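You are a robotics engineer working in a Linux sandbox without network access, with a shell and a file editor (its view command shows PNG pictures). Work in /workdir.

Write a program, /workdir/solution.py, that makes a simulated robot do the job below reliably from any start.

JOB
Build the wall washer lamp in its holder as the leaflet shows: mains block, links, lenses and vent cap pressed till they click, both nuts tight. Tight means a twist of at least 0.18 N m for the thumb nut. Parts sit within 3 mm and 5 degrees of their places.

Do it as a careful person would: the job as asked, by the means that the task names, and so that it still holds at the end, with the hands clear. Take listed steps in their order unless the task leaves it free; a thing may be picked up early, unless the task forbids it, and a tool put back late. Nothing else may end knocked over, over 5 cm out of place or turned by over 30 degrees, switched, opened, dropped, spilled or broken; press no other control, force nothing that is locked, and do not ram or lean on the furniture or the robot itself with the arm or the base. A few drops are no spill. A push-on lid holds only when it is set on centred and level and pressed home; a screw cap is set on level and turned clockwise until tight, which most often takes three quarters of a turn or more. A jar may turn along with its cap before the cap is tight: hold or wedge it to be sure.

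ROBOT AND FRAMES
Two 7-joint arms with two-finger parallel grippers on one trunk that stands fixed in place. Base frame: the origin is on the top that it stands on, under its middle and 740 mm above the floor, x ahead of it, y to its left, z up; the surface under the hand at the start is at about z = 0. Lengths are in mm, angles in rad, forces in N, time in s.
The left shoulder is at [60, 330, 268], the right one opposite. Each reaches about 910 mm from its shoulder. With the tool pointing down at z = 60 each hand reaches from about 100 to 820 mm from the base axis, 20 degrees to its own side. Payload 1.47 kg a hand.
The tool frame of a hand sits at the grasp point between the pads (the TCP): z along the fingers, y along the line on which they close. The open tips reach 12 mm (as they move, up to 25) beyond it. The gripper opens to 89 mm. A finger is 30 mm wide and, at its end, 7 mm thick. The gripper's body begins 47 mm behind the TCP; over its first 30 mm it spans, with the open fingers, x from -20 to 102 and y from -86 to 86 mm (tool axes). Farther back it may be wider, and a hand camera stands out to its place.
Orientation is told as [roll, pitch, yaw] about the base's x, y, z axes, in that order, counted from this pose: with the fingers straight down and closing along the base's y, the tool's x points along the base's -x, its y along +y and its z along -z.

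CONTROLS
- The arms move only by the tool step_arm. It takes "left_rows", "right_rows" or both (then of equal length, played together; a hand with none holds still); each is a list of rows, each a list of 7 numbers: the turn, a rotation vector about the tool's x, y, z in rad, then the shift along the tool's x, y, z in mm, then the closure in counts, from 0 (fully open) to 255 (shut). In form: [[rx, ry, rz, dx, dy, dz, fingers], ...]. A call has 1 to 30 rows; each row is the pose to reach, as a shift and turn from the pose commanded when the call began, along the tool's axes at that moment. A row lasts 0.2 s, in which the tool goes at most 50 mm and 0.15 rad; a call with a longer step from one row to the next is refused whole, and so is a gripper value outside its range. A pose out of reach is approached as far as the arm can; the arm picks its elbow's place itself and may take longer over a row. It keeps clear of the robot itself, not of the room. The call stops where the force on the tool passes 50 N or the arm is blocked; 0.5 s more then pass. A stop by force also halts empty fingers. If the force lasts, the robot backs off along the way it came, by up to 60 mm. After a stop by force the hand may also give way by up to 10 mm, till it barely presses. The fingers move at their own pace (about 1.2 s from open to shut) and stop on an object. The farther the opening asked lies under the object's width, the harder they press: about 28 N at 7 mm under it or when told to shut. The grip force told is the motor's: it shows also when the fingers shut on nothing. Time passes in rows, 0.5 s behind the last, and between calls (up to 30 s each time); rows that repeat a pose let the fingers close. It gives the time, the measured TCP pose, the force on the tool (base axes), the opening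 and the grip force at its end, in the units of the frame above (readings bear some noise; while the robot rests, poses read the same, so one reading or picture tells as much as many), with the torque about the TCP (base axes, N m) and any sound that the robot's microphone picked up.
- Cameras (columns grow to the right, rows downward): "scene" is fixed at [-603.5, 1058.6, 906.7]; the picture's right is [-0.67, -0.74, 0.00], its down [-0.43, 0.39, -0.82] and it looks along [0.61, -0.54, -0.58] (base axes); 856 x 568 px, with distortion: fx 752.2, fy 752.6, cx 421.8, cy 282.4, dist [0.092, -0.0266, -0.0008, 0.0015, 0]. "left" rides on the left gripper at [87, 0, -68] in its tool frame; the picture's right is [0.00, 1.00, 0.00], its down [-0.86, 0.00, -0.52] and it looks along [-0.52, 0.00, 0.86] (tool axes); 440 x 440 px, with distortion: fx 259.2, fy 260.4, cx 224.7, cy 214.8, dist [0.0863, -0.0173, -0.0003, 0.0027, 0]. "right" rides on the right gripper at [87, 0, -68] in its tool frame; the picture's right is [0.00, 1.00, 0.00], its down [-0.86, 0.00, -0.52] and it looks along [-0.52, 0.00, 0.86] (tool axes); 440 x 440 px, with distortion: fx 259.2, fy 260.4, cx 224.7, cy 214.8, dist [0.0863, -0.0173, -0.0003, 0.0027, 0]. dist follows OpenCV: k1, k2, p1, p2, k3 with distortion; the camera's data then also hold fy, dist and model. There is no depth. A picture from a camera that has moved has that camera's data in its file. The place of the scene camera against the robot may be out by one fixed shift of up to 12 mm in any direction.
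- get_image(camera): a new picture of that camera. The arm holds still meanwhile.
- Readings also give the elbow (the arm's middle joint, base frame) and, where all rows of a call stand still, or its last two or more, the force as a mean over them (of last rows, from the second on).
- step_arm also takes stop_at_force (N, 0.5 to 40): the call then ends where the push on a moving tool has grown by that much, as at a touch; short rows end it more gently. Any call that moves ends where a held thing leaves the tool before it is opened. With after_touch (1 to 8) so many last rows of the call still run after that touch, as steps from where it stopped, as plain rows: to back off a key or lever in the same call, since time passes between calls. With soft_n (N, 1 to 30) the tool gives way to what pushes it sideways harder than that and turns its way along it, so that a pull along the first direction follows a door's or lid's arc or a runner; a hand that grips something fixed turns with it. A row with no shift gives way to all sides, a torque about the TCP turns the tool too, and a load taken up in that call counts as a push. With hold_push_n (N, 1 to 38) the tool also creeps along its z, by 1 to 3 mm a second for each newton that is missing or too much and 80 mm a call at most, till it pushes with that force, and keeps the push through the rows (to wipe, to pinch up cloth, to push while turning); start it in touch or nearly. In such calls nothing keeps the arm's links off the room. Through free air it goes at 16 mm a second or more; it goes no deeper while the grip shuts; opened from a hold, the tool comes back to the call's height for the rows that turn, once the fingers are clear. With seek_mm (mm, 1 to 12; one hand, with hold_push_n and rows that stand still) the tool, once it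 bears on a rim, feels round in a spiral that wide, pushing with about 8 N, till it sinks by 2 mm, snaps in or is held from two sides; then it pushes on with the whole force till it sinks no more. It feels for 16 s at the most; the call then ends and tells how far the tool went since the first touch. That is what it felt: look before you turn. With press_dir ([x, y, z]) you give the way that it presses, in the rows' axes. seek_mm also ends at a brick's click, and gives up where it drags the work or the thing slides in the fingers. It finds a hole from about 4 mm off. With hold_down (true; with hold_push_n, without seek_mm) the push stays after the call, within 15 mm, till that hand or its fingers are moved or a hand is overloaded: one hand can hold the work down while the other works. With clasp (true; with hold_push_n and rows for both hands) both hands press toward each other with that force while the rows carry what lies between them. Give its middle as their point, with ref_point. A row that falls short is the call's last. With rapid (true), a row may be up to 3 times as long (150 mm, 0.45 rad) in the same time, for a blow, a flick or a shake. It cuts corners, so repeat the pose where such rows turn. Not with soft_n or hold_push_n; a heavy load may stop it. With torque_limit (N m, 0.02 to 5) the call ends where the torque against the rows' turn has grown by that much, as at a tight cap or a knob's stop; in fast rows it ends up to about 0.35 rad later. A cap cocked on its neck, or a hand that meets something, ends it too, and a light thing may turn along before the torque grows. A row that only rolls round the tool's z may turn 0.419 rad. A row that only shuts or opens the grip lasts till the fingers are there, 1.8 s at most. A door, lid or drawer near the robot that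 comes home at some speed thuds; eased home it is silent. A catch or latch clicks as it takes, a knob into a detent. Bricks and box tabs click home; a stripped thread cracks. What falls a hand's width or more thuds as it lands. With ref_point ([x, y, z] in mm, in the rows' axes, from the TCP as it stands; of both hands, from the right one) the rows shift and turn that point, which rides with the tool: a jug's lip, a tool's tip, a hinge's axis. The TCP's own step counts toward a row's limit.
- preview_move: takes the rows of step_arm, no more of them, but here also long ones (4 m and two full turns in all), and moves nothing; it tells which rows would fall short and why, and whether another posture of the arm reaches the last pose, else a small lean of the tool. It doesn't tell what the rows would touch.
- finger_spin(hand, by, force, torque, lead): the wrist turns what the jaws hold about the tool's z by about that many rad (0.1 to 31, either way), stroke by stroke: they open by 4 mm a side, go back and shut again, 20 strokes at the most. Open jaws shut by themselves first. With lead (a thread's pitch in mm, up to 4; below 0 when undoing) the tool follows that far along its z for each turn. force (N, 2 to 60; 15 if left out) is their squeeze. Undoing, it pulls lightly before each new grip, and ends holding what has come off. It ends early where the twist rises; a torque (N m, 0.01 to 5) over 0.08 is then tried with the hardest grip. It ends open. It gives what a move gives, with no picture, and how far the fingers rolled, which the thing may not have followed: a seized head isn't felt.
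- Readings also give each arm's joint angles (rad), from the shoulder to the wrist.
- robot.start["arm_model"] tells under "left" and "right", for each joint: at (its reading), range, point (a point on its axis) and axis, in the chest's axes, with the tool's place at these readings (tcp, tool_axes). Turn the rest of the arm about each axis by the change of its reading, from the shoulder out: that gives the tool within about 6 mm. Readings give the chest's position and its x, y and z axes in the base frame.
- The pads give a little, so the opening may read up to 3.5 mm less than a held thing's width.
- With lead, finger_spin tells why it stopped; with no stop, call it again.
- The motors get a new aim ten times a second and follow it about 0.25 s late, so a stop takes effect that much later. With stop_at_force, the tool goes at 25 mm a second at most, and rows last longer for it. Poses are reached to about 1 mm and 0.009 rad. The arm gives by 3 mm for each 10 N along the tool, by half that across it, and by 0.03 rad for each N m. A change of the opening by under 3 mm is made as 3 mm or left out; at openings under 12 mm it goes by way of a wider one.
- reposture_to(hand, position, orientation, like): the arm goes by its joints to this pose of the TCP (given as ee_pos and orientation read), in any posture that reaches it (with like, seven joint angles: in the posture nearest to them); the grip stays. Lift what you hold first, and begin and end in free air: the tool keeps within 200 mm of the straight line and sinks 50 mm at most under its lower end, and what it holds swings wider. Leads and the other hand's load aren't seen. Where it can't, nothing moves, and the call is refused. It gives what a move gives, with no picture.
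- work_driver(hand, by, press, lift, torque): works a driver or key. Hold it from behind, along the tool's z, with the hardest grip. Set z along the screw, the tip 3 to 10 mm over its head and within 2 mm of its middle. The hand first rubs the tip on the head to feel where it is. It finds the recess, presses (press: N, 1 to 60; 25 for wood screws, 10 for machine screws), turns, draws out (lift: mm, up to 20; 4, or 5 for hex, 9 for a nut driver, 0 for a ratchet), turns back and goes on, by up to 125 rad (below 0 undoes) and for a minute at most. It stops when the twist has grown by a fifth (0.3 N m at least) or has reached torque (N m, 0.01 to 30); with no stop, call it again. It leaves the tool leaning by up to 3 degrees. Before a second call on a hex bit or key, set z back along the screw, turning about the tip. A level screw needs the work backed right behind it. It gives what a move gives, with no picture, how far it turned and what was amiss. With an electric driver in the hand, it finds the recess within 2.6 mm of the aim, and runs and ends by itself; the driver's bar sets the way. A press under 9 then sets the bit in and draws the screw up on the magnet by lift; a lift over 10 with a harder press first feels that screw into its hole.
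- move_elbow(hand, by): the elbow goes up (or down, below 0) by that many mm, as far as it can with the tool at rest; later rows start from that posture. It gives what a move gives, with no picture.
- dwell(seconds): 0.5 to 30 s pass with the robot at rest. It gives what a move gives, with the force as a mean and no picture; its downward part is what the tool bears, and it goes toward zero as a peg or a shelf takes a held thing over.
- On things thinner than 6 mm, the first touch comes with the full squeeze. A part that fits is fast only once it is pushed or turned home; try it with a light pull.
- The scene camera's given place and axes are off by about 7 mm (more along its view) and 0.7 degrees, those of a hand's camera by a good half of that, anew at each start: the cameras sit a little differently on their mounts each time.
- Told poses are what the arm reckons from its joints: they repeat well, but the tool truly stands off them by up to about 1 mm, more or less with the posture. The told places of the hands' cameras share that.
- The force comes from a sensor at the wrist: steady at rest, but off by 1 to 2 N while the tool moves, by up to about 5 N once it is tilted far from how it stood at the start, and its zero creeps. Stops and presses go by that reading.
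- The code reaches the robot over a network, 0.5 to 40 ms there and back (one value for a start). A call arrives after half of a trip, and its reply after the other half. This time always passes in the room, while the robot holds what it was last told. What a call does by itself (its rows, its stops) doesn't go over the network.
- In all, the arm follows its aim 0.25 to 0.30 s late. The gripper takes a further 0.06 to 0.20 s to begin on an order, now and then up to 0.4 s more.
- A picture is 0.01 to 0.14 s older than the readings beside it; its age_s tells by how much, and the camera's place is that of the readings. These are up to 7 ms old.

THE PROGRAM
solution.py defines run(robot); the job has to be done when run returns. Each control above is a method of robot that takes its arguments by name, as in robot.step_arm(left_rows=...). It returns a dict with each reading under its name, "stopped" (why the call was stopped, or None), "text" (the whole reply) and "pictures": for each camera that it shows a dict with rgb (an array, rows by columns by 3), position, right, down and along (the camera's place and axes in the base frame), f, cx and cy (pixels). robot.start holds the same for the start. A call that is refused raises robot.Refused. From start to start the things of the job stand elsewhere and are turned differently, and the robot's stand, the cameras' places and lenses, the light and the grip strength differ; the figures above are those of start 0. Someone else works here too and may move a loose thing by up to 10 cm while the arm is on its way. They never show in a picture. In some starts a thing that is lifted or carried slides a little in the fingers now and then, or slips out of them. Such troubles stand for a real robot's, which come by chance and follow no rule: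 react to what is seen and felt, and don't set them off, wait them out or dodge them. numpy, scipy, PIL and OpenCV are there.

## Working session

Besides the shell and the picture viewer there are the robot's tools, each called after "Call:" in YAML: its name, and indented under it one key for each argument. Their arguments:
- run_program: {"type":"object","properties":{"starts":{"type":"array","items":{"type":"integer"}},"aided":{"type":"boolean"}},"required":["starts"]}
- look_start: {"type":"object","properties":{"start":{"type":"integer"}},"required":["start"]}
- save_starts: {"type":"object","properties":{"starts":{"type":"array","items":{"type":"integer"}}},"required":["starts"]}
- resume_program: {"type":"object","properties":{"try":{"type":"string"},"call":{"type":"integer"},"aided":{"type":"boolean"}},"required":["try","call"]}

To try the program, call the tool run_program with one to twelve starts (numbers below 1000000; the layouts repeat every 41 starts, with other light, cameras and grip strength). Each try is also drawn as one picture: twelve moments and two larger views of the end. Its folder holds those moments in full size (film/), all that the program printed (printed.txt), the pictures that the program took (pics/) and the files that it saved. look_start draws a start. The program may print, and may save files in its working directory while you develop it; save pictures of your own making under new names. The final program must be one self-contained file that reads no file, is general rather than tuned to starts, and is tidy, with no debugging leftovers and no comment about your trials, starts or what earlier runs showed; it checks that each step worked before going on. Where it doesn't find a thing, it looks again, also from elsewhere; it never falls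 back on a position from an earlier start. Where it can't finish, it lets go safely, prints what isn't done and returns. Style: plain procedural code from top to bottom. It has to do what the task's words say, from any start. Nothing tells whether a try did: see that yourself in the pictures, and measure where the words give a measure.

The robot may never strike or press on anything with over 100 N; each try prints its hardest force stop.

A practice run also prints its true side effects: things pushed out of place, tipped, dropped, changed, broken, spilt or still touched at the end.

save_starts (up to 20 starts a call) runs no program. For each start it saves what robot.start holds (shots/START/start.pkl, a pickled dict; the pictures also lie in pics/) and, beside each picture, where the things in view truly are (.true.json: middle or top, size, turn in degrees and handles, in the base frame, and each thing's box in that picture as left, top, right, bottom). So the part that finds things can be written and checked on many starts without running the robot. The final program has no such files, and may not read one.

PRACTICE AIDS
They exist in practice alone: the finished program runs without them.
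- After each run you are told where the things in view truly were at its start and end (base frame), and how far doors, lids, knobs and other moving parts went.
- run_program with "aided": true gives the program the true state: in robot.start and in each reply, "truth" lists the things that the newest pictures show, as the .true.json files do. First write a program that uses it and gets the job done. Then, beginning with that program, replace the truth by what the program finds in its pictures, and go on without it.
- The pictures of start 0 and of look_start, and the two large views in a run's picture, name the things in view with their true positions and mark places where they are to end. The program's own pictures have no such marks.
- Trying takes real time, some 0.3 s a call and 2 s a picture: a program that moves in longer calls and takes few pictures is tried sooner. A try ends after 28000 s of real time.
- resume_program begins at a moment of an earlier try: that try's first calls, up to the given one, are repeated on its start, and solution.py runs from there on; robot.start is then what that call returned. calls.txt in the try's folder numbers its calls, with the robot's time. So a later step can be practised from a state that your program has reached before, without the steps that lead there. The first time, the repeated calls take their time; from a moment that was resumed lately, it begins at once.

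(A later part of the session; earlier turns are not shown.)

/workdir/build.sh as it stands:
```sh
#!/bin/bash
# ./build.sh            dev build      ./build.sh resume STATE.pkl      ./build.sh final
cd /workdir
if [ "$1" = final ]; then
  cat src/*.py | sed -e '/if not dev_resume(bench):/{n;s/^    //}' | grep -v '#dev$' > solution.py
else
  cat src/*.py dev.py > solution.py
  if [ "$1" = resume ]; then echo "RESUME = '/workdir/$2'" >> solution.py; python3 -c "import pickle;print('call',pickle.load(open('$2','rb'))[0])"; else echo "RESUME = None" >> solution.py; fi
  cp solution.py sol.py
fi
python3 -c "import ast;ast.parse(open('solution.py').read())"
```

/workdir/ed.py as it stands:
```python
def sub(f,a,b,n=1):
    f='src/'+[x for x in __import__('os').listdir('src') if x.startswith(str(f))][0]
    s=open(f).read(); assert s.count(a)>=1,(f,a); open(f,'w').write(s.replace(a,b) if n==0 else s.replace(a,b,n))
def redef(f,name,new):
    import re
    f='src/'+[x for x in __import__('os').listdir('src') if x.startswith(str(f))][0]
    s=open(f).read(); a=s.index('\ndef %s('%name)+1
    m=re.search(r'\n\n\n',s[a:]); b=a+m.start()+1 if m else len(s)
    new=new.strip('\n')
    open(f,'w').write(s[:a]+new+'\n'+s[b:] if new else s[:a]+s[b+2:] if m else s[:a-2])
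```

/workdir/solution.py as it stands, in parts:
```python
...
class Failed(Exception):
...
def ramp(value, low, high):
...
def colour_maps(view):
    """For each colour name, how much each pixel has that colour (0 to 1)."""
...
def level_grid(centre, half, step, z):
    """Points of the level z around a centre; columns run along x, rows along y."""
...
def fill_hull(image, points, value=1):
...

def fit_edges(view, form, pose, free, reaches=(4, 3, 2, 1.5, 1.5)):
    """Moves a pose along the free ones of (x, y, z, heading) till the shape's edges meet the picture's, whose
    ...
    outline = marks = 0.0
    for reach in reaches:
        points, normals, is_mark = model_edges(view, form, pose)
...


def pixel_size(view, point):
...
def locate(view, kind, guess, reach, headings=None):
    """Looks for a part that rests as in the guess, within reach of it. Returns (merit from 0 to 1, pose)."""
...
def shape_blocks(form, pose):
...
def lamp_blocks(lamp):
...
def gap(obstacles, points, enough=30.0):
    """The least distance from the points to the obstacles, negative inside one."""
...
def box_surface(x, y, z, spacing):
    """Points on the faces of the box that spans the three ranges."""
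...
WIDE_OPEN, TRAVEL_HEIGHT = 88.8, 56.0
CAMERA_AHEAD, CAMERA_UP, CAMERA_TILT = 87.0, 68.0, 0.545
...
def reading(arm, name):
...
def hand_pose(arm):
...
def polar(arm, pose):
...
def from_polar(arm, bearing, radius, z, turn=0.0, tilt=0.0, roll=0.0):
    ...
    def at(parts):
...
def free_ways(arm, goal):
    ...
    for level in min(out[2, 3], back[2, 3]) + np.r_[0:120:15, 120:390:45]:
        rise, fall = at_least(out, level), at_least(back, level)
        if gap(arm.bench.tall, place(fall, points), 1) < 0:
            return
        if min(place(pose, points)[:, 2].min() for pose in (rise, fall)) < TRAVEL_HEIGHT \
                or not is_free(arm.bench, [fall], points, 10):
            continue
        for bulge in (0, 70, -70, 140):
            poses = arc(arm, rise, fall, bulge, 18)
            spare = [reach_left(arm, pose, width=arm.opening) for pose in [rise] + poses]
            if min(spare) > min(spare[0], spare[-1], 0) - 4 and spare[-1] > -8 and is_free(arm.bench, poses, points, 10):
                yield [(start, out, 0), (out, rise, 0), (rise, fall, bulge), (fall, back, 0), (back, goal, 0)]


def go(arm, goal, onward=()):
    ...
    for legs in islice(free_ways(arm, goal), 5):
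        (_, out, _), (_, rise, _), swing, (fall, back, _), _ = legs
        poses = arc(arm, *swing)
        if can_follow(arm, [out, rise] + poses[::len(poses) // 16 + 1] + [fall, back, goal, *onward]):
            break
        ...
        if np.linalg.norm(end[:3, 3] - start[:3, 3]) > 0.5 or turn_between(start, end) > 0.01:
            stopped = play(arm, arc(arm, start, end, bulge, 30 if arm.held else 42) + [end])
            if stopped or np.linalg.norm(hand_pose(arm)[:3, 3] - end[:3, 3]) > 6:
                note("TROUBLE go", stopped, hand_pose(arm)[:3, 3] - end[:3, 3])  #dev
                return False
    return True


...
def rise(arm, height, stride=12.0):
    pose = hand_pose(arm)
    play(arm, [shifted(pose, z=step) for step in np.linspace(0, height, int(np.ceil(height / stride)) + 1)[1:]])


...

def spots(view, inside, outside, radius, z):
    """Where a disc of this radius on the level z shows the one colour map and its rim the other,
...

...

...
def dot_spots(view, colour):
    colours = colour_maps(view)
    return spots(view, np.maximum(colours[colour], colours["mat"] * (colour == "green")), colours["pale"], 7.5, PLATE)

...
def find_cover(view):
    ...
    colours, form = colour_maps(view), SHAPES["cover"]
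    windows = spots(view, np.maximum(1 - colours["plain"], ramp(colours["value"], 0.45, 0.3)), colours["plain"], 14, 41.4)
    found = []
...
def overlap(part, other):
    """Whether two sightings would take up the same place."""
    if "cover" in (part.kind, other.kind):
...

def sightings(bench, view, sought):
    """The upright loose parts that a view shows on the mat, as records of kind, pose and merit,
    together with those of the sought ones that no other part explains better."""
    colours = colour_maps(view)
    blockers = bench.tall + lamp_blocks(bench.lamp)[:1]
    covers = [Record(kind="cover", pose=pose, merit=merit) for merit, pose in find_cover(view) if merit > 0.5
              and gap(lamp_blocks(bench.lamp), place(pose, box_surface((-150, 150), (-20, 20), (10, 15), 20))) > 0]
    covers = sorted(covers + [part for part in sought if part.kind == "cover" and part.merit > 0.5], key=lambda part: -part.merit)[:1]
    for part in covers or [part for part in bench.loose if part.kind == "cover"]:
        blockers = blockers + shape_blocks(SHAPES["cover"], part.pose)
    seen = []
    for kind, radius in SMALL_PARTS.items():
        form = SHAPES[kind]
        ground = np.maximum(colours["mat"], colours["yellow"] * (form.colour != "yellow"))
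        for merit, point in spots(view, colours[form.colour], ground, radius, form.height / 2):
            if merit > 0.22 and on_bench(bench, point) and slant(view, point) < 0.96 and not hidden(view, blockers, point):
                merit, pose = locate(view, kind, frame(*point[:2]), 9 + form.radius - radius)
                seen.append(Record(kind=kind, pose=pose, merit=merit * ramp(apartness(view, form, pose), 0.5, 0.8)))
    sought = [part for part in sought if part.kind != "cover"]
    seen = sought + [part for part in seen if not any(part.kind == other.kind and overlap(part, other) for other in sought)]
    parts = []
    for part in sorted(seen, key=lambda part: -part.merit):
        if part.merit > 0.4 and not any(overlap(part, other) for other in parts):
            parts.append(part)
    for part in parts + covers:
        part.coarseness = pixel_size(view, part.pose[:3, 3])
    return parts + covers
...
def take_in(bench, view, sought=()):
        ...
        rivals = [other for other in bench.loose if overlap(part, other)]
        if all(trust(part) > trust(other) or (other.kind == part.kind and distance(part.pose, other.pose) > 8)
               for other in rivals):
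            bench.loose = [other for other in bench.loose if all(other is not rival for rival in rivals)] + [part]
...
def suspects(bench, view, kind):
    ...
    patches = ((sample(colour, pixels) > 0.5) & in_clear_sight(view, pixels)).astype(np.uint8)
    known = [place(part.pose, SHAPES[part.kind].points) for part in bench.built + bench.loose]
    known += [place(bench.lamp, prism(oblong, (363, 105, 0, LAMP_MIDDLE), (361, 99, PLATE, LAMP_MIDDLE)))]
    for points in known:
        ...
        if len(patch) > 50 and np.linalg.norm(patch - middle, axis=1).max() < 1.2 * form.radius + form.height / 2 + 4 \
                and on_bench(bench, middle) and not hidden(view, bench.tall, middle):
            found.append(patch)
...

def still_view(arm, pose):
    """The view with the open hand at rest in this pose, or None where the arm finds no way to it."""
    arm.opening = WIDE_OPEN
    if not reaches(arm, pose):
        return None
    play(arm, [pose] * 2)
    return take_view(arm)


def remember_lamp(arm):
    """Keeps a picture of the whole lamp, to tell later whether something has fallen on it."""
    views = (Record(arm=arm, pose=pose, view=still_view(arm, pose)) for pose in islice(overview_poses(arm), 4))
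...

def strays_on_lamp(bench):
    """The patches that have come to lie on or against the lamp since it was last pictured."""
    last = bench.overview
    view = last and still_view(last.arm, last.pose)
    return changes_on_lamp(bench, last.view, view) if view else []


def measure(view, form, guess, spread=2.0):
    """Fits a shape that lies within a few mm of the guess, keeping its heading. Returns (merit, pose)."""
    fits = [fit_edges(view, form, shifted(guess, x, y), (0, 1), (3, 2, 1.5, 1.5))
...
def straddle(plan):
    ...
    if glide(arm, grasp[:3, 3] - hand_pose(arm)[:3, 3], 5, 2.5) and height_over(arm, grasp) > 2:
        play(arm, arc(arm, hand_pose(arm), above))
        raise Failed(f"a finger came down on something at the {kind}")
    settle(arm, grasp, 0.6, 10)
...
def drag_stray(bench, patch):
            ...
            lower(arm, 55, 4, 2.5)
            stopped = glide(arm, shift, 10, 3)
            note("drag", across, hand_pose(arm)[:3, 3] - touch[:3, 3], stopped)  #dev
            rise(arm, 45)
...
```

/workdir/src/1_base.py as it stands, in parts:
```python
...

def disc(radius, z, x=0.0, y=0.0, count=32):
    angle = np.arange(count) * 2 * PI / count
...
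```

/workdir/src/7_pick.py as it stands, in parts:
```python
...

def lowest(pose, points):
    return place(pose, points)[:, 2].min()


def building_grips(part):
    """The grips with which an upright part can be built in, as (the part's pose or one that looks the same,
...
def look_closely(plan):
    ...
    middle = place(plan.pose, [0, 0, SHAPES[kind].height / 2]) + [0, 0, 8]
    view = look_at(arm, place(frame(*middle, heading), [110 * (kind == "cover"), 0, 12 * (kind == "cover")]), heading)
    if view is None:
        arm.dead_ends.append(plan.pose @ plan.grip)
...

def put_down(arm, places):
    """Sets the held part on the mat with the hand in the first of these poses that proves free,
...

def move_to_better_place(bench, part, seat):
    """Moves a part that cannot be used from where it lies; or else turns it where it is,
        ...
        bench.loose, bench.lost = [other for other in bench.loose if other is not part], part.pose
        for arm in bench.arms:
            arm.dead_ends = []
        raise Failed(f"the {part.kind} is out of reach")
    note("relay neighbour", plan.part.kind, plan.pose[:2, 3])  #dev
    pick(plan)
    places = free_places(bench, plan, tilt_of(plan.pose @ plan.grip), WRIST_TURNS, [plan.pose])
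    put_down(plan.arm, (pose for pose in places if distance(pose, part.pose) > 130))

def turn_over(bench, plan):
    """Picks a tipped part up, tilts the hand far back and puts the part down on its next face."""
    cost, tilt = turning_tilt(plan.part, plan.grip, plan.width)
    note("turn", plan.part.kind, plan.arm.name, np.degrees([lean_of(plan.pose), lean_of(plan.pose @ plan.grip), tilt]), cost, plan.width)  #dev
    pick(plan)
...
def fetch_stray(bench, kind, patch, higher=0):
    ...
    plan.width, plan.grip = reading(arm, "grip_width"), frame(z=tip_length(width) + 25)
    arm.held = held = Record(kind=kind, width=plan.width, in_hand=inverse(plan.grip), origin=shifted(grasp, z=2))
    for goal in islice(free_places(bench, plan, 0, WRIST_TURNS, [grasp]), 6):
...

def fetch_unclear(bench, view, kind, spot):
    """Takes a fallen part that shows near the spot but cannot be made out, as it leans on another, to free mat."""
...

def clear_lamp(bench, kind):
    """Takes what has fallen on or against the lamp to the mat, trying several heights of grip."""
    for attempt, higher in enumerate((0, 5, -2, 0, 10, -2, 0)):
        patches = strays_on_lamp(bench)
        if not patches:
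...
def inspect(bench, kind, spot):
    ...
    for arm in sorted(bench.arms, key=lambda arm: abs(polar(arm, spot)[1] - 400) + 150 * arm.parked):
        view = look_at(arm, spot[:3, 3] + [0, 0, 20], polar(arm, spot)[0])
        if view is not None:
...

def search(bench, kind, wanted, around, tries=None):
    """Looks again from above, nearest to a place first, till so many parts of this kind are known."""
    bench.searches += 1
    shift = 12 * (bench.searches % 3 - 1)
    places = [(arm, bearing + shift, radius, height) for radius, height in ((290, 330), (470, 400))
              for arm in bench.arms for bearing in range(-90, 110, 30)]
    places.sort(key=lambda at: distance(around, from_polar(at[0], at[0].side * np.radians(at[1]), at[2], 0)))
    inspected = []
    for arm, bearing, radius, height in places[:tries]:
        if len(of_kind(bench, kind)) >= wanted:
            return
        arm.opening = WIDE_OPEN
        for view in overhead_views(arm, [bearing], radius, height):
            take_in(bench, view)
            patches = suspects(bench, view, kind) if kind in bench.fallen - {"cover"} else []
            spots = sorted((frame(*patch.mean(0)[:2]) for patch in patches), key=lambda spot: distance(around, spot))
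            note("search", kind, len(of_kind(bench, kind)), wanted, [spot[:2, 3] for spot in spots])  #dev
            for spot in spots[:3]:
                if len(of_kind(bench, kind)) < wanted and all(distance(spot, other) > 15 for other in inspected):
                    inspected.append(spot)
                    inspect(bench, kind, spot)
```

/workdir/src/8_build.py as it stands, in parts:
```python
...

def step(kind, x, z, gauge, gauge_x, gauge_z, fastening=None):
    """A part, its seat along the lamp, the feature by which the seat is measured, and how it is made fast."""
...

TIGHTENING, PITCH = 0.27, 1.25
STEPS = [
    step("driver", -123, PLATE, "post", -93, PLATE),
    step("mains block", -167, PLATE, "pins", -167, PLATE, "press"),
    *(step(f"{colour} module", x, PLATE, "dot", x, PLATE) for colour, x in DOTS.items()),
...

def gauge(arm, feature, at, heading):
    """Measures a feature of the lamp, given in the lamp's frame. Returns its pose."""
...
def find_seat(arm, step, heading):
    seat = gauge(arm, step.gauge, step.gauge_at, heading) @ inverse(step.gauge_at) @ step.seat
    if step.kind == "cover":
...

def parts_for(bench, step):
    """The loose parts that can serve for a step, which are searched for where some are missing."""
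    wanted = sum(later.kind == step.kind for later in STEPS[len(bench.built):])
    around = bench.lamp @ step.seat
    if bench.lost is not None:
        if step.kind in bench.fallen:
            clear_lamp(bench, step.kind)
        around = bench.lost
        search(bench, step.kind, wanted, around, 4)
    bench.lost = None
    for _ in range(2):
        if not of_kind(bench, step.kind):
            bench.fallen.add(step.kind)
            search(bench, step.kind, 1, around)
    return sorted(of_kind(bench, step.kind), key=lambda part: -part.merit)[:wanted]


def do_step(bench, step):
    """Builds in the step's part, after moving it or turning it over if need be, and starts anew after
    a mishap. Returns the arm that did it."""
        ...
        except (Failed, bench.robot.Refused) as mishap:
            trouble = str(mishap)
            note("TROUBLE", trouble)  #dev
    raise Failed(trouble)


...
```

```bash
cd /workdir && cat > e1.py <<'E'
from ed import *
import re
# STEPS next to the shapes
s=open('src/8_build.py').read()
a=s.index('def step(kind'); b=s.index('def gauge(')
open('src/8_build.py','w').write(s[:a]+'TIGHTENING, PITCH = 0.27, 1.25\n\n\n'+s[b:])
open('src/1_base.py','a').write('''

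def leaflet_step(kind, x, z, feature, feature_x, feature_z, fastening=None):
    """A part, its seat along the lamp, the feature by which the seat is measured, and how the part is made fast."""
    return Record(kind=kind, seat=frame(x, 0, z), feature=feature, feature_at=frame(feature_x, 0, feature_z), fastening=fastening)


STEPS = [
    leaflet_step("driver", -123, PLATE, "post", -93, PLATE),
    leaflet_step("mains block", -167, PLATE, "pins", -167, PLATE, "press"),
    *(leaflet_step(f"{colour} module", x, PLATE, "dot", x, PLATE) for colour, x in DOTS.items()),
    *(leaflet_step("link", x - 31, 33, "post", x - 31, PLATE, "press") for x in DOTS.values()),
    *(leaflet_step("reflector", x, 33, f"{colour} module", x, PLATE) for colour, x in DOTS.items()),
    *(leaflet_step("lens", x, 49, "reflector", x, 33, "press") for x in DOTS.values()),
    leaflet_step("cover", LAMP_MIDDLE, PLATE, "stud", STUDS[0], STUD_TOP),
    *(leaflet_step("nut", x, 65.4, "stud", x, STUD_TOP, "screw") for x in STUDS),
    leaflet_step("vent cap", -133, 65.4, "spigot", -133, 74.5, "press"),
]
''')
sub(8,'step.gauge_at','step.feature_at',0); sub(8,'step.gauge','step.feature',0)
# surplus sightings
redef(6,'of_kind','')
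sub(5,'def sightings(bench','''def still_needed(bench, kind):
    return sum(step.kind == kind for step in STEPS[len(bench.built):])


def of_kind(bench, kind):
    """The loose parts of a kind, the best seen first, and no more of them than are still to be built in."""
    return sorted((part for part in bench.loose if part.kind == kind), key=lambda part: -part.merit)[:still_needed(bench, kind)]


def screens(bench):
    """The large things that may hide a small part."""
    covers = [piece for part in of_kind(bench, "cover") for piece in shape_blocks(SHAPES["cover"], part.pose)]
    return bench.tall + lamp_blocks(bench.lamp)[:1] + covers


def sightings(bench''')
redef(5,'sightings','''
def sightings(bench, view, sought):
    """The upright loose parts that a view shows on the mat, as records of kind, pose and merit,
    together with those of the sought ones that no other part explains better."""
    colours = colour_maps(view)
    covers = [Record(kind="cover", pose=pose, merit=merit) for merit, pose in find_cover(view)
              if gap(lamp_blocks(bench.lamp), place(pose, box_surface((-150, 150), (-20, 20), (10, 15), 20))) > 0]
    covers = sorted((part for part in covers + sought if part.kind == "cover" and part.merit > 0.5), key=lambda part: -part.merit)[:1]
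    blockers, seen = screens(Record(**{**vars(bench), "loose": covers or bench.loose})), []
    for kind, radius in SMALL_PARTS.items():
        form = SHAPES[kind]
        ground = np.maximum(colours["mat"], colours["yellow"] * (form.colour != "yellow"))
        for merit, point in discs_in(view, colours[form.colour], ground, radius, form.height / 2) * bool(still_needed(bench, kind)):
            if merit > 0.22 and on_bench(bench, point) and slant(view, point) < 0.96 and not hidden(view, blockers, point):
                merit, pose = locate(view, kind, frame(*point[:2]), 9 + form.radius - radius)
                seen.append(Record(kind=kind, pose=pose, merit=merit * ramp(apartness(view, form, pose), 0.5, 0.8)))
    sought = [part for part in sought if part.kind != "cover"]
    seen = sought + [part for part in seen if not any(part.kind == other.kind and overlap(part, other) for other in sought)]
    parts = []
    for part in sorted(seen, key=lambda part: -part.merit):
        if part.merit > 0.4 and not any(overlap(part, other) for other in parts):
            parts.append(part)
    for part in parts + covers:
        part.coarseness = pixel_size(view, part.pose[:3, 3])
    return parts + covers
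''')
sub(5,'''    for kind, radius in SMALL_PARTS.items():
        form = SHAPES[kind]
        ground = np.maximum(colours["mat"], colours["yellow"] * (form.colour != "yellow"))
        for merit, point in discs_in(view, colours[form.colour], ground, radius, form.height / 2) * bool(still_needed(bench, kind)):''','''    for kind in (kind for kind in SMALL_PARTS if still_needed(bench, kind)):
        form, radius = SHAPES[kind], SMALL_PARTS[kind]
        ground = np.maximum(colours["mat"], colours["yellow"] * (form.colour != "yellow"))
        for merit, point in discs_in(view, colours[form.colour], ground, radius, form.height / 2):''')
sub(5,'def spots(view','def discs_in(view'); sub(5,'return spots(view','return discs_in(view'); sub(5,'windows = spots(view','windows = discs_in(view')
sub(5,'''    known = [place(part.pose, SHAPES[part.kind].points) for part in bench.built + bench.loose]
''','''    parts = bench.built + [part for other in SHAPES for part in of_kind(bench, other)]
    known = [place(part.pose, SHAPES[part.kind].points) for part in parts]
''')
# views that are not hidden
redef(6,'look_at','''
def look_at(arm, point, heading, radius=0.0):
    """A view of the point from close by, with as little as can be of this radius round it hidden,
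    or None where the arm finds no place for it."""
    arm.opening, poses = WIDE_OPEN, viewpoints(arm, point, heading)
    if radius:
        obstacles, outline = screens(arm.bench), disc(0.9 * radius, 8, *point[:2], 8)
        poses = sorted(islice(poses, 60), key=lambda pose: sum(
            hidden(place(pose, [CAMERA_AHEAD, 0, CAMERA_UP]), obstacles, edge) for edge in outline))
    for pose in islice(poses, 4):
        if reaches(arm, pose):
            return take_view(arm)
    return None
''')
redef(5,'hidden','''
def hidden(eye, obstacles, point):
    """Whether one of the obstacles stands between the eye and the point, or on the point."""
    return gap(obstacles, np.linspace(point, eye, 60), 1) < 0
''')
sub(5,'hidden(view, blockers, point)','hidden(eye, blockers, point)'); sub(5,'hidden(view, bench.tall, middle)','hidden(eye, bench.tall, middle)')
sub(5,'''    colours = colour_maps(view)
    covers = [Record''','''    eye, colours = view.pose[:3, 3], colour_maps(view)
    covers = [Record''')
sub(7,'''    view = look_at(arm, place(frame(*middle, heading), [110 * (kind == "cover"), 0, 12 * (kind == "cover")]), heading)
''','''    point = place(frame(*middle, heading), [110, 0, 12]) if kind == "cover" else middle
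    view = look_at(arm, point, heading, SMALL_PARTS.get(kind))
''')
sub(7,'view = look_at(arm, spot[:3, 3] + [0, 0, 20], polar(arm, spot)[0])','view = look_at(arm, spot[:3, 3] + [0, 0, 20], polar(arm, spot)[0], SMALL_PARTS[kind])')
sub(6,'def look_at(arm, point, heading, radius=0.0)','def look_at(arm, point, heading, radius=None)')
# overviews are taken in
redef(6,'still_view','''
def still_view(arm, pose):
    """Takes in the view with the open hand at rest in this pose. Returns it, or None where the arm finds no way."""
    arm.opening = WIDE_OPEN
    if not reaches(arm, pose):
        return None
    play(arm, [pose] * 2)
    view = take_view(arm)
    take_in(arm.bench, view)
    return view
''')
redef(6,'strays_on_lamp','''
def strays_on_lamp(bench):
    """The patches that have come to lie on or against the lamp since it was last pictured."""
    last = bench.overview
    view = last and still_view(last.arm, last.pose)
    bench.loose = [part for part in bench.loose
                   if part.kind == "cover" or gap(lamp_blocks(bench.lamp), place(part.pose, SHAPES[part.kind].points)) > 2]
    return changes_on_lamp(bench, last.view, view) if view else []
''')
# guarded descents
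sub(4,'''            stopped = play(arm, arc(arm, start, end, bulge, 30 if arm.held else 42) + [end])
            if stopped or np.linalg.norm(hand_pose(arm)[:3, 3] - end[:3, 3]) > 6:
                note("TROUBLE go", stopped, hand_pose(arm)[:3, 3] - end[:3, 3])  #dev
                return False
''','''            sinks = end[2, 3] < start[2, 3] and place(end, carried_points(arm))[:, 2].min() < TRAVEL_HEIGHT
            guard = {"stop_at_force": 8} if sinks else {}
            stopped = play(arm, arc(arm, start, end, bulge, 30 if arm.held else 42) + [end], **guard)
            if stopped or np.linalg.norm(hand_pose(arm)[:3, 3] - end[:3, 3]) > 6:
                note("TROUBLE go", stopped, hand_pose(arm)[:3, 3] - end[:3, 3])  #dev
                rise(arm, 20)
                return False
''')
sub(4,'''        rise, fall = at_least(out, level), at_least(back, level)
        if gap(arm.bench.tall, place(fall, points), 1) < 0:
            return
        if min(place(pose, points)[:, 2].min() for pose in (rise, fall)) < TRAVEL_HEIGHT \\
                or not is_free(arm.bench, [fall], points, 10):
            continue
        for bulge in (0, 70, -70, 140):
            poses = arc(arm, rise, fall, bulge, 18)
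            spare = [reach_left(arm, pose, width=arm.opening) for pose in [rise] + poses]
            if min(spare) > min(spare[0], spare[-1], 0) - 4 and spare[-1] > -8 and is_free(arm.bench, poses, points, 10):
                yield [(start, out, 0), (out, rise, 0), (rise, fall, bulge), (fall, back, 0), (back, goal, 0)]
''','''        up, over = at_least(out, level), at_least(back, level)
        if gap(arm.bench.tall, place(over, points), 1) < 0:
            return
        if min(lowest(up, points), lowest(over, points)) < TRAVEL_HEIGHT or not is_free(arm.bench, [over], points, 10):
            continue
        for bulge in (0, 70, -70, 140):
            poses = arc(arm, up, over, bulge, 18)
            spare = [reach_left(arm, pose, width=arm.opening) for pose in [up] + poses]
            if min(spare) > min(spare[0], spare[-1], 0) - 4 and spare[-1] > -8 and is_free(arm.bench, poses, points, 10):
                yield [(start, out, 0), (out, up, 0), (up, over, bulge), (over, back, 0), (back, goal, 0)]
''')
sub(4,'''        (_, out, _), (_, rise, _), swing, (fall, back, _), _ = legs
        poses = arc(arm, *swing)
        if can_follow(arm, [out, rise] + poses[::len(poses) // 16 + 1] + [fall, back, goal, *onward]):''','''        (_, out, _), (_, up, _), swing, (over, back, _), _ = legs
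        poses = arc(arm, *swing)
        if can_follow(arm, [out, up] + poses[::len(poses) // 16 + 1] + [over, back, goal, *onward]):''')
sub(4,'place(end, carried_points(arm))[:, 2].min() < TRAVEL_HEIGHT','lowest(end, carried_points(arm)) < TRAVEL_HEIGHT')
redef(7,'lowest','')
sub(1,'def disc(radius','''def lowest(pose, points):
    return place(pose, points)[:, 2].min()


def disc(radius''')
sub(4,'''    play(arm, [shifted(pose, z=step) for step in np.linspace(0, height, int(np.ceil(height / stride)) + 1)[1:]])''','''    play(arm, [shifted(pose, z=z) for z in np.linspace(0, height, int(np.ceil(height / stride)) + 1)[1:]])''')
sub(2,'def fit_edges(view, form, pose, free, reaches=','def fit_edges(view, form, pose, free, margins='); sub(2,'for reach in reaches:','for reach in margins:')
# strays are always put down
redef(7,'put_down','''
def put_down(arm, places, unsure=0.0):
    """Sets the held part on the mat with the hand in the first of these poses that proves free, or else where it
    was taken from, or else straight under the hand. The part may sit higher in the hand by so many unsure mm."""
    held = arm.held
    for goal in chain(islice(places, 6), [held.origin]):
        if go(arm, shifted(goal, z=26), [shifted(goal, z=-unsure)]):
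            settle(arm, shifted(goal, z=26), 1.5)
            lower(arm, 26.5 + unsure, 3, 1.5)
            note("put", hand_pose(arm)[:3, 3] - goal[:3, 3], np.degrees(polar(arm, goal)[3:5]), reading(arm, "joint angles"))  #dev
            if height_over(arm, goal) < 8 or goal is held.origin:
                break
            rise(arm, 26)
    else:
        note("TROUBLE put straight down", hand_pose(arm)[:3, 3])  #dev
        lower(arm, lowest(hand_pose(arm) @ held.in_hand, SHAPES[held.kind].points) + 0.5 + unsure, 3, 1.5)
    part = Record(kind=held.kind, pose=nearest_rest(held.kind, hand_pose(arm) @ held.in_hand), merit=0.6, coarseness=1.0)
    let_go(arm, held, 32 + unsure / 2)
    arm.bench.loose.append(part)
''')
s=open('src/7_pick.py').read()
a=s.index('    arm.held = held = Record(kind=kind, width=plan.width, in_hand=inverse(plan.grip), origin'); b=s.index('def fetch_unclear')
s=s[:a]+'''    arm.held = Record(kind=kind, width=plan.width, in_hand=inverse(plan.grip), origin=shifted(grasp, z=2))
    put_down(arm, free_places(bench, plan, 0, WRIST_TURNS, [grasp]), 24)
    bench.lost = bench.loose.pop().pose
    view = look_at(arm, bench.lost[:3, 3] + [0, 0, 12], heading_of(hand_pose(arm)), SMALL_PARTS.get(kind))
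    if view is not None:
        examine(bench, view, kind, bench.lost)
    return True


'''+s[b:]
open('src/7_pick.py','w').write(s)
sub(7,'''        for arm in bench.arms:
            arm.dead_ends = []
        raise Failed(f"the {part.kind} is out of reach")
''','''        for arm in bench.arms:
            arm.dead_ends = []
        if part.kind != "cover":
            bench.fallen.add(part.kind)
            fetch_stray(bench, part.kind, footprint(part))
        raise Failed(f"the {part.kind} is out of reach")
''')
sub(7,'def move_to_better_place','''def footprint(part):
    """Points just over the mat that fill the part's outline as seen from above."""
    points, inside = place(part.pose, SHAPES[part.kind].points), np.zeros((81, 81), np.uint8)
    grid = level_grid(points.mean(0), 40, 1.0, 3.0)
    fill_hull(inside, (points - grid[0, 0])[:, :2])
    return grid[inside > 0]


def move_to_better_place''')
redef(7,'clear_lamp','''
def clear_lamp(bench, kind, heights):
    """Takes what has fallen on or against the lamp to the mat, gripping higher by each of the heights in turn."""
    for attempt, higher in enumerate(heights):
        patches = strays_on_lamp(bench)
        if not patches or (len(of_kind(bench, kind)) == still_needed(bench, kind) and len(patches[0]) < 550):
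            return
        patch = patches[attempt % len(patches)]
        if not fetch_stray(bench, kind, patch, higher) and higher < 0:
            drag_stray(bench, patch)
''')
redef(7,'search','''
def search(bench, kind, wanted, around, tries=None):
    """Looks again from above, nearest to a place first, till so many parts of this kind are known."""
    bench.searches += 1
    shift = 12 * (bench.searches % 3 - 1)
    places = [(arm, bearing + shift, radius, height) for radius, height in ((290, 330), (470, 400))
              for arm in bench.arms for bearing in range(-90, 110, 30)]
    places.sort(key=lambda at: distance(around, from_polar(at[0], at[0].side * np.radians(at[1]), at[2], 0)))
    inspected = []
    for arm, bearing, radius, height in places[:tries]:
        arm.opening = WIDE_OPEN
        for view in overhead_views(arm, [bearing], radius, height):
            take_in(bench, view)
            patches = suspects(bench, view, kind) if kind in bench.fallen - {"cover"} else []
            spots = sorted((frame(*patch.mean(0)[:2]) for patch in patches), key=lambda spot: distance(around, spot))
            note("search", kind, len(of_kind(bench, kind)), wanted, [spot[:2, 3] for spot in spots])  #dev
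            for spot in spots[:3]:
                if len(of_kind(bench, kind)) < wanted and all(distance(spot, other) > 15 for other in inspected):
                    inspected.append(spot)
                    inspect(bench, kind, spot)
            if len(of_kind(bench, kind)) >= wanted:
                return
''')
redef(8,'parts_for','''
def parts_for(bench, step):
    """The loose parts that can serve for a step. After a mishap the place of it is looked at again,
    and where parts are missing they are searched for."""
    kind, around = step.kind, bench.lamp @ step.seat
    if bench.lost is not None:
        for heights in ((0, 0), (5, -2, 0, 10, -2, 0)):
            if kind in bench.fallen:
                clear_lamp(bench, kind, heights)
            search(bench, kind, still_needed(bench, kind), bench.lost, 4)
            if len(of_kind(bench, kind)) == still_needed(bench, kind):
                break
        around, bench.lost = bench.lost, None
    for _ in range(2):
        if not of_kind(bench, kind):
            bench.fallen.add(kind)
            search(bench, kind, 1, around)
    return of_kind(bench, kind)
''')
sub(8,'''            trouble = str(mishap)
''','''            trouble = str(mishap)
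            if bench.lost is None and not any(arm.held for arm in bench.arms):
                bench.lost = hand_pose(min(bench.arms, key=lambda arm: arm.parked))
''')
sub(7,'''    cost, tilt = turning_tilt(plan.part, plan.grip, plan.width)
    note("turn", plan.part.kind, plan.arm.name, np.degrees([lean_of(plan.pose), lean_of(plan.pose @ plan.grip), tilt]), cost, plan.width)''','''    _, tilt = turning_tilt(plan.part, plan.grip, plan.width)
    note("turn", plan.part.kind, plan.arm.name, np.degrees([lean_of(plan.pose), lean_of(plan.pose @ plan.grip), tilt]), plan.width)''')
E
cp -r src src_bak8 && python3 e1.py && ./build.sh final && python3 lint.py solution.py; ./build.sh; grep -n "spots" src/*.py
```

```text
shadows frame y
shadows frame x
shadows shifted y
shadows shifted x
shadows disc y
shadows disc x
shadows oblong y
shadows oblong x
shadows shape colour
shadows module_shape colour
shadows leaflet_step x
shadows project y
shadows project x
shadows clear_of_gripper y
shadows clear_of_gripper x
shadows level_grid y
shadows level_grid x
shadows colour_matches colour
shadows shows_top y
shadows lamp_blocks x
shadows lamp_surface x
shadows box_surface y
shadows box_surface x
shadows polar y
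shadows polar x
shadows from_polar y
shadows from_polar x
shadows reach_left y
shadows dot_spots colour
shadows find_lamp colour
shadows find_cover x
shadows slant y
shadows slant x
shadows suspects colour
shadows furniture x
shadows furniture y
shadows furniture colour
shadows measure y
shadows measure x
shadows dot_sightings x
shadows dot_sightings colour
shadows calibrate x
shadows flank_headings y
shadows flank_headings x
shadows free_places y
shadows free_places x
unused local drag_stray stopped
unused []
long lines [963]
src/5_find.py:37:    """Poses of the rows of three spots that lie 62 mm apart, one from each list, with their merits."""
src/5_find.py:45:def dot_spots(view, colour):
src/5_find.py:51:    rows = rows_of_three(*(dot_spots(view, colour) for colour in DOTS))
src/6_look.py:96:        near = [point for merit, point in dot_spots(view, colour) if merit > 0.4 and np.linalg.norm(point - expected) < 28]
src/7_pick.py:147:    spots = [frame(x, y, height) for x in range(130, 520, 35) for y in range(-630, 631, 35) if on_bench(bench, [x, y, 0], 560)]
src/7_pick.py:148:    spots.sort(key=lambda spot: sum(distance(spot, pose) for pose in near))
src/7_pick.py:149:    for spot, turn in product(spots, turns):
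src/7_pick.py:457:            spots = sorted((frame(*patch.mean(0)[:2]) for patch in patches), key=lambda spot: distance(around, spot))
src/7_pick.py:458:            note("search", kind, len(of_kind(bench, kind)), wanted, [spot[:2, 3] for spot in spots])  #dev
src/7_pick.py:459:            for spot in spots[:3]:
```

```bash
cd /workdir && cat > e2.py <<'E'
from ed import *
sub(8,'''            if bench.lost is None and not any(arm.held for arm in bench.arms):
                bench.lost = hand_pose(min(bench.arms, key=lambda arm: arm.parked))
''','')
sub(4,'''                rise(arm, 20)
                return False
''','''                arm.bench.lost = hand_pose(arm)
                rise(arm, 20)
                return False
''')
sub(7,'''        play(arm, arc(arm, hand_pose(arm), above))
        raise Failed(f"a finger came down''','''        bench.lost = grasp
        play(arm, arc(arm, hand_pose(arm), above))
        raise Failed(f"a finger came down''')
sub(7,'''            stopped = glide(arm, shift, 10, 3)
            note("drag", across, hand_pose(arm)[:3, 3] - touch[:3, 3], stopped)''','''            glide(arm, shift, 10, 3)
            note("drag", across, hand_pose(arm)[:3, 3] - touch[:3, 3])''')
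redef(5,'overlap','''
def parts_apart(part, other):
    """How far the middles of two parts lie apart on the bench."""
    first, second = (place(each.pose, SHAPES[each.kind].points.mean(0)) for each in (part, other))
    return np.hypot(*(first - second)[:2])


def overlap(part, other):
    """Whether two sightings would take up the same place."""
    if "cover" in (part.kind, other.kind):
        return part.kind == other.kind
    return parts_apart(part, other) < max(SMALL_PARTS[part.kind] + SMALL_PARTS[other.kind] - 4, 20)
''')
sub(5,'''        if all(trust(part) > trust(other) or (other.kind == part.kind and distance(part.pose, other.pose) > 8)
               for other in rivals):''','''        if all(trust(part) > trust(other) or (other.kind == part.kind and part.merit > 0.55 and parts_apart(part, other) > 8)
               for other in rivals):''')
sub(5,'''    covers = sorted((part for part in covers + sought if part.kind == "cover" and part.merit > 0.5), key=lambda part: -part.merit)[:1]
''','''    covers += [part for part in sought if part.kind == "cover"]
    covers = sorted((part for part in covers if part.merit > 0.5), key=lambda part: -part.merit)[:1]
''')
E
python3 e2.py && ./build.sh final && python3 lint.py solution.py | grep -v -E "shadows .* (x|y|colour)$"; ./build.sh; cat >> solution.py <<'E'
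DEV.drop_p, DEV.drop_lamp, DEV.drop_max, DEV.drop_kinds = 0.35, 0.6, 6, [k for k in HANDLING if k != "cover"]
E
```

```text
unused []
long lines []
```

Call:
run_program:
  starts: [33,36,38,39]
  aided: true

```text
start 33: the program ran to its end; ended at 2499 s after 1539 calls; force stops 0; side effects: none; picture: runs/034_start33/film.png
truly, at the start (base frame, mm): led driver middle [331.0, 214.0, 11.0], turned -134.0 degrees; led module middle [421.0, 370.0, 7.0], turned 108.0 degrees; reflector middle [167.0, -98.0, 10.0], turned 51.0 degrees; led module middle [298.0, 448.0, 7.0], turned 68.0 degrees; reflector middle [403.0, -251.0, 10.0], turned 173.0 degrees; led module middle [545.0, 221.0, 7.0], turned -49.0 degrees; reflector middle [241.0, -298.0, 10.0], turned 71.0 degrees; lamp cover middle [434.0, 34.0, 26.0], turned -89.0 degrees; bridge link middle [409.0, 262.0, 7.0], turned 141.0 degrees; collimator lens middle [223.0, -229.0, 8.0], turned -31.0 degrees; bridge link middle [172.0, 363.0, 7.0], turned -26.0 degrees; collimator lens middle [339.0, -282.0, 8.0], turned -123.0 degrees; bridge link middle [225.0, 301.0, 7.0], turned -57.0 degrees; thumb nut middle [288.0, -450.0, 9.0], turned 80.0 degrees; thumb nut middle [493.0, -204.0, 9.0], turned 63.0 degrees; vent cap middle [467.0, -392.0, 8.0], turned 92.0 degrees
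truly, at the end (base frame, mm): lamp cover middle [285.0, 4.0, 49.0], turned -90.0 degrees; collimator lens middle [286.0, -44.0, 57.0], turned -53.0 degrees; collimator lens middle [286.0, 18.0, 57.0], turned -32.0 degrees; collimator lens middle [286.0, -106.0, 57.0], turned -85.0 degrees; thumb nut middle [285.0, 148.0, 75.0], turned 170.0 degrees; thumb nut middle [285.0, -148.0, 75.0], turned -5.0 degrees; vent cap middle [285.0, 90.0, 74.0], turned -178.0 degrees
The lamp is built.

start 36: the program ran to its end; ended at 2330 s after 1411 calls; force stops 0; side effects: none; picture: runs/034_start36/film.png
truly, at the start (base frame, mm): led driver middle [299.0, 371.0, 11.0], turned -87.0 degrees; led module middle [267.0, 292.0, 7.0], turned -89.0 degrees; reflector middle [179.0, -88.0, 10.0], turned -15.0 degrees; led module middle [347.0, 215.0, 7.0], turned -155.0 degrees; reflector middle [138.0, -226.0, 10.0], turned -143.0 degrees; led module middle [447.0, 238.0, 7.0], turned -41.0 degrees; reflector middle [429.0, -205.0, 10.0], turned -11.0 degrees; lamp cover middle [425.0, 4.0, 26.0], turned -97.0 degrees; mains block middle [185.0, 212.0, 9.0], turned 100.0 degrees; collimator lens middle [346.0, -539.0, 8.0], turned 107.0 degrees; bridge link middle [271.0, 426.0, 7.0], turned 25.0 degrees; collimator lens middle [241.0, -329.0, 8.0], turned -80.0 degrees; bridge link middle [550.0, 356.0, 7.0], turned -14.0 degrees; collimator lens middle [87.0, -74.0, 8.0], turned -172.0 degrees; thumb nut middle [364.0, -207.0, 9.0], turned 87.0 degrees; thumb nut middle [382.0, -319.0, 9.0], turned -170.0 degrees
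truly, at the end (base frame, mm): lamp cover middle [286.0, 4.0, 49.0], turned -90.0 degrees; collimator lens middle [285.0, -41.0, 57.0], turned -108.0 degrees; collimator lens middle [285.0, -105.0, 57.0], turned -102.0 degrees; collimator lens middle [286.0, 20.0, 57.0], turned 165.0 degrees; thumb nut middle [285.0, 149.0, 75.0], turned 44.0 degrees; thumb nut middle [285.0, -147.0, 75.0], turned -101.0 degrees; vent cap middle [285.0, 90.0, 74.0], turned 58.0 degrees
The lamp is built.

start 38: the program ran to its end; ended at 2362 s after 1402 calls; force stops 0; side effects: none; picture: runs/034_start38/film.png
truly, at the start (base frame, mm): led driver middle [172.0, 224.0, 11.0], turned -97.0 degrees; led module middle [149.0, 557.0, 7.0], turned 165.0 degrees; reflector middle [346.0, -339.0, 10.0], turned 124.0 degrees; led module middle [411.0, 352.0, 7.0], turned -94.0 degrees; reflector middle [148.0, -112.0, 10.0], turned -168.0 degrees; led module middle [341.0, 502.0, 7.0], turned 109.0 degrees; reflector middle [98.0, 96.0, 10.0], turned -66.0 degrees; lamp cover middle [429.0, 96.0, 26.0], turned -81.0 degrees; mains block middle [426.0, 460.0, 9.0], turned 68.0 degrees; bridge link middle [584.0, 389.0, 7.0], turned -52.0 degrees; collimator lens middle [256.0, -275.0, 8.0], turned 20.0 degrees; bridge link middle [293.0, 427.0, 7.0], turned -177.0 degrees; collimator lens middle [155.0, -181.0, 8.0], turned -87.0 degrees; bridge link middle [221.0, 403.0, 7.0], turned -166.0 degrees; collimator lens middle [322.0, -159.0, 8.0], turned 3.0 degrees; thumb nut middle [171.0, -53.0, 9.0], turned -103.0 degrees
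truly, at the end (base frame, mm): lamp cover middle [285.0, 104.0, 49.0], turned -90.0 degrees; collimator lens middle [286.0, 57.0, 57.0], turned -160.0 degrees; collimator lens middle [286.0, -5.0, 57.0], turned -87.0 degrees; collimator lens middle [285.0, 120.0, 57.0], turned -20.0 degrees; thumb nut middle [285.0, -47.0, 75.0], turned -151.0 degrees; thumb nut middle [286.0, 249.0, 75.0], turned 81.0 degrees; vent cap middle [285.0, 190.0, 74.0], turned -8.0 degrees
The lamp is built.

start 39: the program ran to its end; ended at 3084 s after 1834 calls; force stops 0; side effects: none; picture: runs/034_start39/film.png
truly, at the start (base frame, mm): led driver middle [419.0, 340.0, 11.0], turned -170.0 degrees; led module middle [112.0, 167.0, 7.0], turned -127.0 degrees; reflector middle [409.0, -202.0, 10.0], turned -144.0 degrees; led module middle [378.0, 419.0, 7.0], turned 75.0 degrees; reflector middle [371.0, -309.0, 10.0], turned -56.0 degrees; led module middle [288.0, 468.0, 7.0], turned 70.0 degrees; reflector middle [524.0, -371.0, 10.0], turned 19.0 degrees; lamp cover middle [415.0, 9.0, 26.0], turned 82.0 degrees; mains block middle [179.0, 358.0, 9.0], turned 82.0 degrees; bridge link middle [224.0, 318.0, 7.0], turned -157.0 degrees; collimator lens middle [106.0, -158.0, 8.0], turned -54.0 degrees; bridge link middle [176.0, 125.0, 7.0], turned -135.0 degrees; collimator lens middle [143.0, 43.0, 8.0], turned 175.0 degrees; bridge link middle [579.0, 298.0, 7.0], turned -153.0 degrees; collimator lens middle [129.0, -87.0, 8.0], turned -30.0 degrees; thumb nut middle [253.0, -394.0, 9.0], turned 155.0 degrees
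truly, at the end (base frame, mm): lamp cover middle [285.0, 53.0, 49.0], turned -90.0 degrees; collimator lens middle [286.0, 6.0, 57.0], turned -54.0 degrees; collimator lens middle [285.0, -56.0, 57.0], turned 80.0 degrees; collimator lens middle [285.0, 68.0, 57.0], turned -30.0 degrees; thumb nut middle [285.0, -98.0, 75.0], turned -117.0 degrees; thumb nut middle [285.0, 198.0, 75.0], turned 95.0 degrees; vent cap middle [284.0, 139.0, 74.0], turned -5.0 degrees
The lamp is built.
```

```bash
cd /workdir && python3 dsum.py 034 500
```

```text
## 034_start33 built 18 1539 2499 end real 1256
   144 lamp mains block [-146 -36 86 ] > stray mains block [68 -20 33] 1105 125  > pinch 1 24 4 > stray mains block [73 -20 33] 1097 107  > pinch -0 18 4 > search > !mains block lies otherwise than it seeme > turn*2 > OK 286
   357 row green module [-424 71 56 ] > search > OK 400
   465 lamp link [-102 11 64] > search > turn > !link lies otherwise than it seemed > turn > relay > !link has been moved > relay > !link is not where it was > search > relay > OK 598
   !link lies otherwise than it seemed > 686 lamp link [-171 59 62 ] > search > turn > !link lies otherwise than it seemed > turn > !link lies otherwise than it seemed > turn*2 > !no room for fingers at link > turn > OK 821
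   912 lamp reflector [ 10 -61 60] > search > OK 962
   988 lamp reflector [19 21 64] > search > relay > OK 1067
   !reflector lies otherwise than it seemed
## 034_start36 built 18 1411 2330 end real 1200
   97 lamp driver [-128 12 57] > search > turn*2 > OK 197
   244 lamp mains block [-170 -12 101 ] > search > relay > !mains block lies otherwise than it seeme > relay > turn > !mains block is not where it was > search > !mains block lies otherwise than it seeme > turn > OK 367
   399 row red module [-209 4 101 ] > stray red module [-285 2 11] 1924 200  > pinch 2 50 13 > search > turn > OK 497
   560 lamp blue module [52 40 56 ] > stray blue module [56 62 11] 2240 12  > pinch -0 64 51 > search > OK 637
   !no room for fingers at reflector > 814 lamp reflector [32 45 62 ] > search > turn > !reflector lies otherwise than it seemed > turn*2 > OK 944
   1034 row lens [468 81 58] > search > OK 1077
## 034_start38 built 18 1402 2362 end real 1222
   128 lamp driver [-115 -37 57] > search > relay > !driver lies otherwise than it seemed > turn*2 > !driver lies otherwise than it seemed > turn > !fingers did not close on driver > turn*2 > !driver lies otherwise than it seemed > turn > OK 298
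   326 row mains block [-339 172 87 ] > search > !mains block lies otherwise than it seeme > turn > OK 406
   432 lamp red module [-74 9 57 ] > stray red module [-60 16 33] 2691 145  > pinch 0 49 42 > search > OK 495
   660 lamp link [-86 27 87] > stray link [-85 60 11] 523 45  > pinch 0 27 24 > search > turn > !link lies otherwise than it seemed > turn*2 > OK 823
   872 row link [-362 -16 56 ] > search > slide > OK 928
   1069 lamp lens [-22 21 80] > search > OK 1110
## 034_start39 built 18 1834 3084 end real 1483
   97 row driver [-155 120 56] > search*2 > turn*2 > !driver lies otherwise than it seemed > turn > !driver lies otherwise than it seemed > turn*2 > !no room for fingers at driver > turn*2 > !driver lies otherwise than it seemed > turn > !driver lies otherwise than it seemed > turn*2 > !driver lies otherwise than it seemed > turn > !driver lies otherwise than it seemed > turn*2 > !driver lies otherwise than it seemed > turn > 297 !! stopped in row 10 (left hand): the arm was blocked (forearm on som
   684 lamp link [-128 37 63] > stray link [69 -7 47] 1254 96  > pinch 0 33 0 > stray link [47 -13 43] 148 128  > pinch 0 10 0 > search > !link is not where it was > stray link [82 -6 43] 788 74  > pinch -0 32 0 > stray link [45 -8 43] 261 180  > pinch 0 13 0 > search*4 > stray link [96 -15 33] 438 59  > pinch 0 19 0 > stray link [74 4 47] 210 70  > pinch -0 13 0 > stray link [69 -7 47] 2301 102  > pinch -0 44 0 > stray link [72 -11 45] 1263 99  > pinch 0 41 0 > stray link [76 -10 43] 1427 88  > pi
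   !link lies otherwise than it seemed > 1060 lamp link [-21 46 63] > search > relay > turn > OK 1175
   1352 lamp lens [ -0 -12 79] > search > !lens lies otherwise than it seemed > turn*2 > relay > OK 1492
   1542 lamp lens [-55 56 76] > search > OK 1585
```

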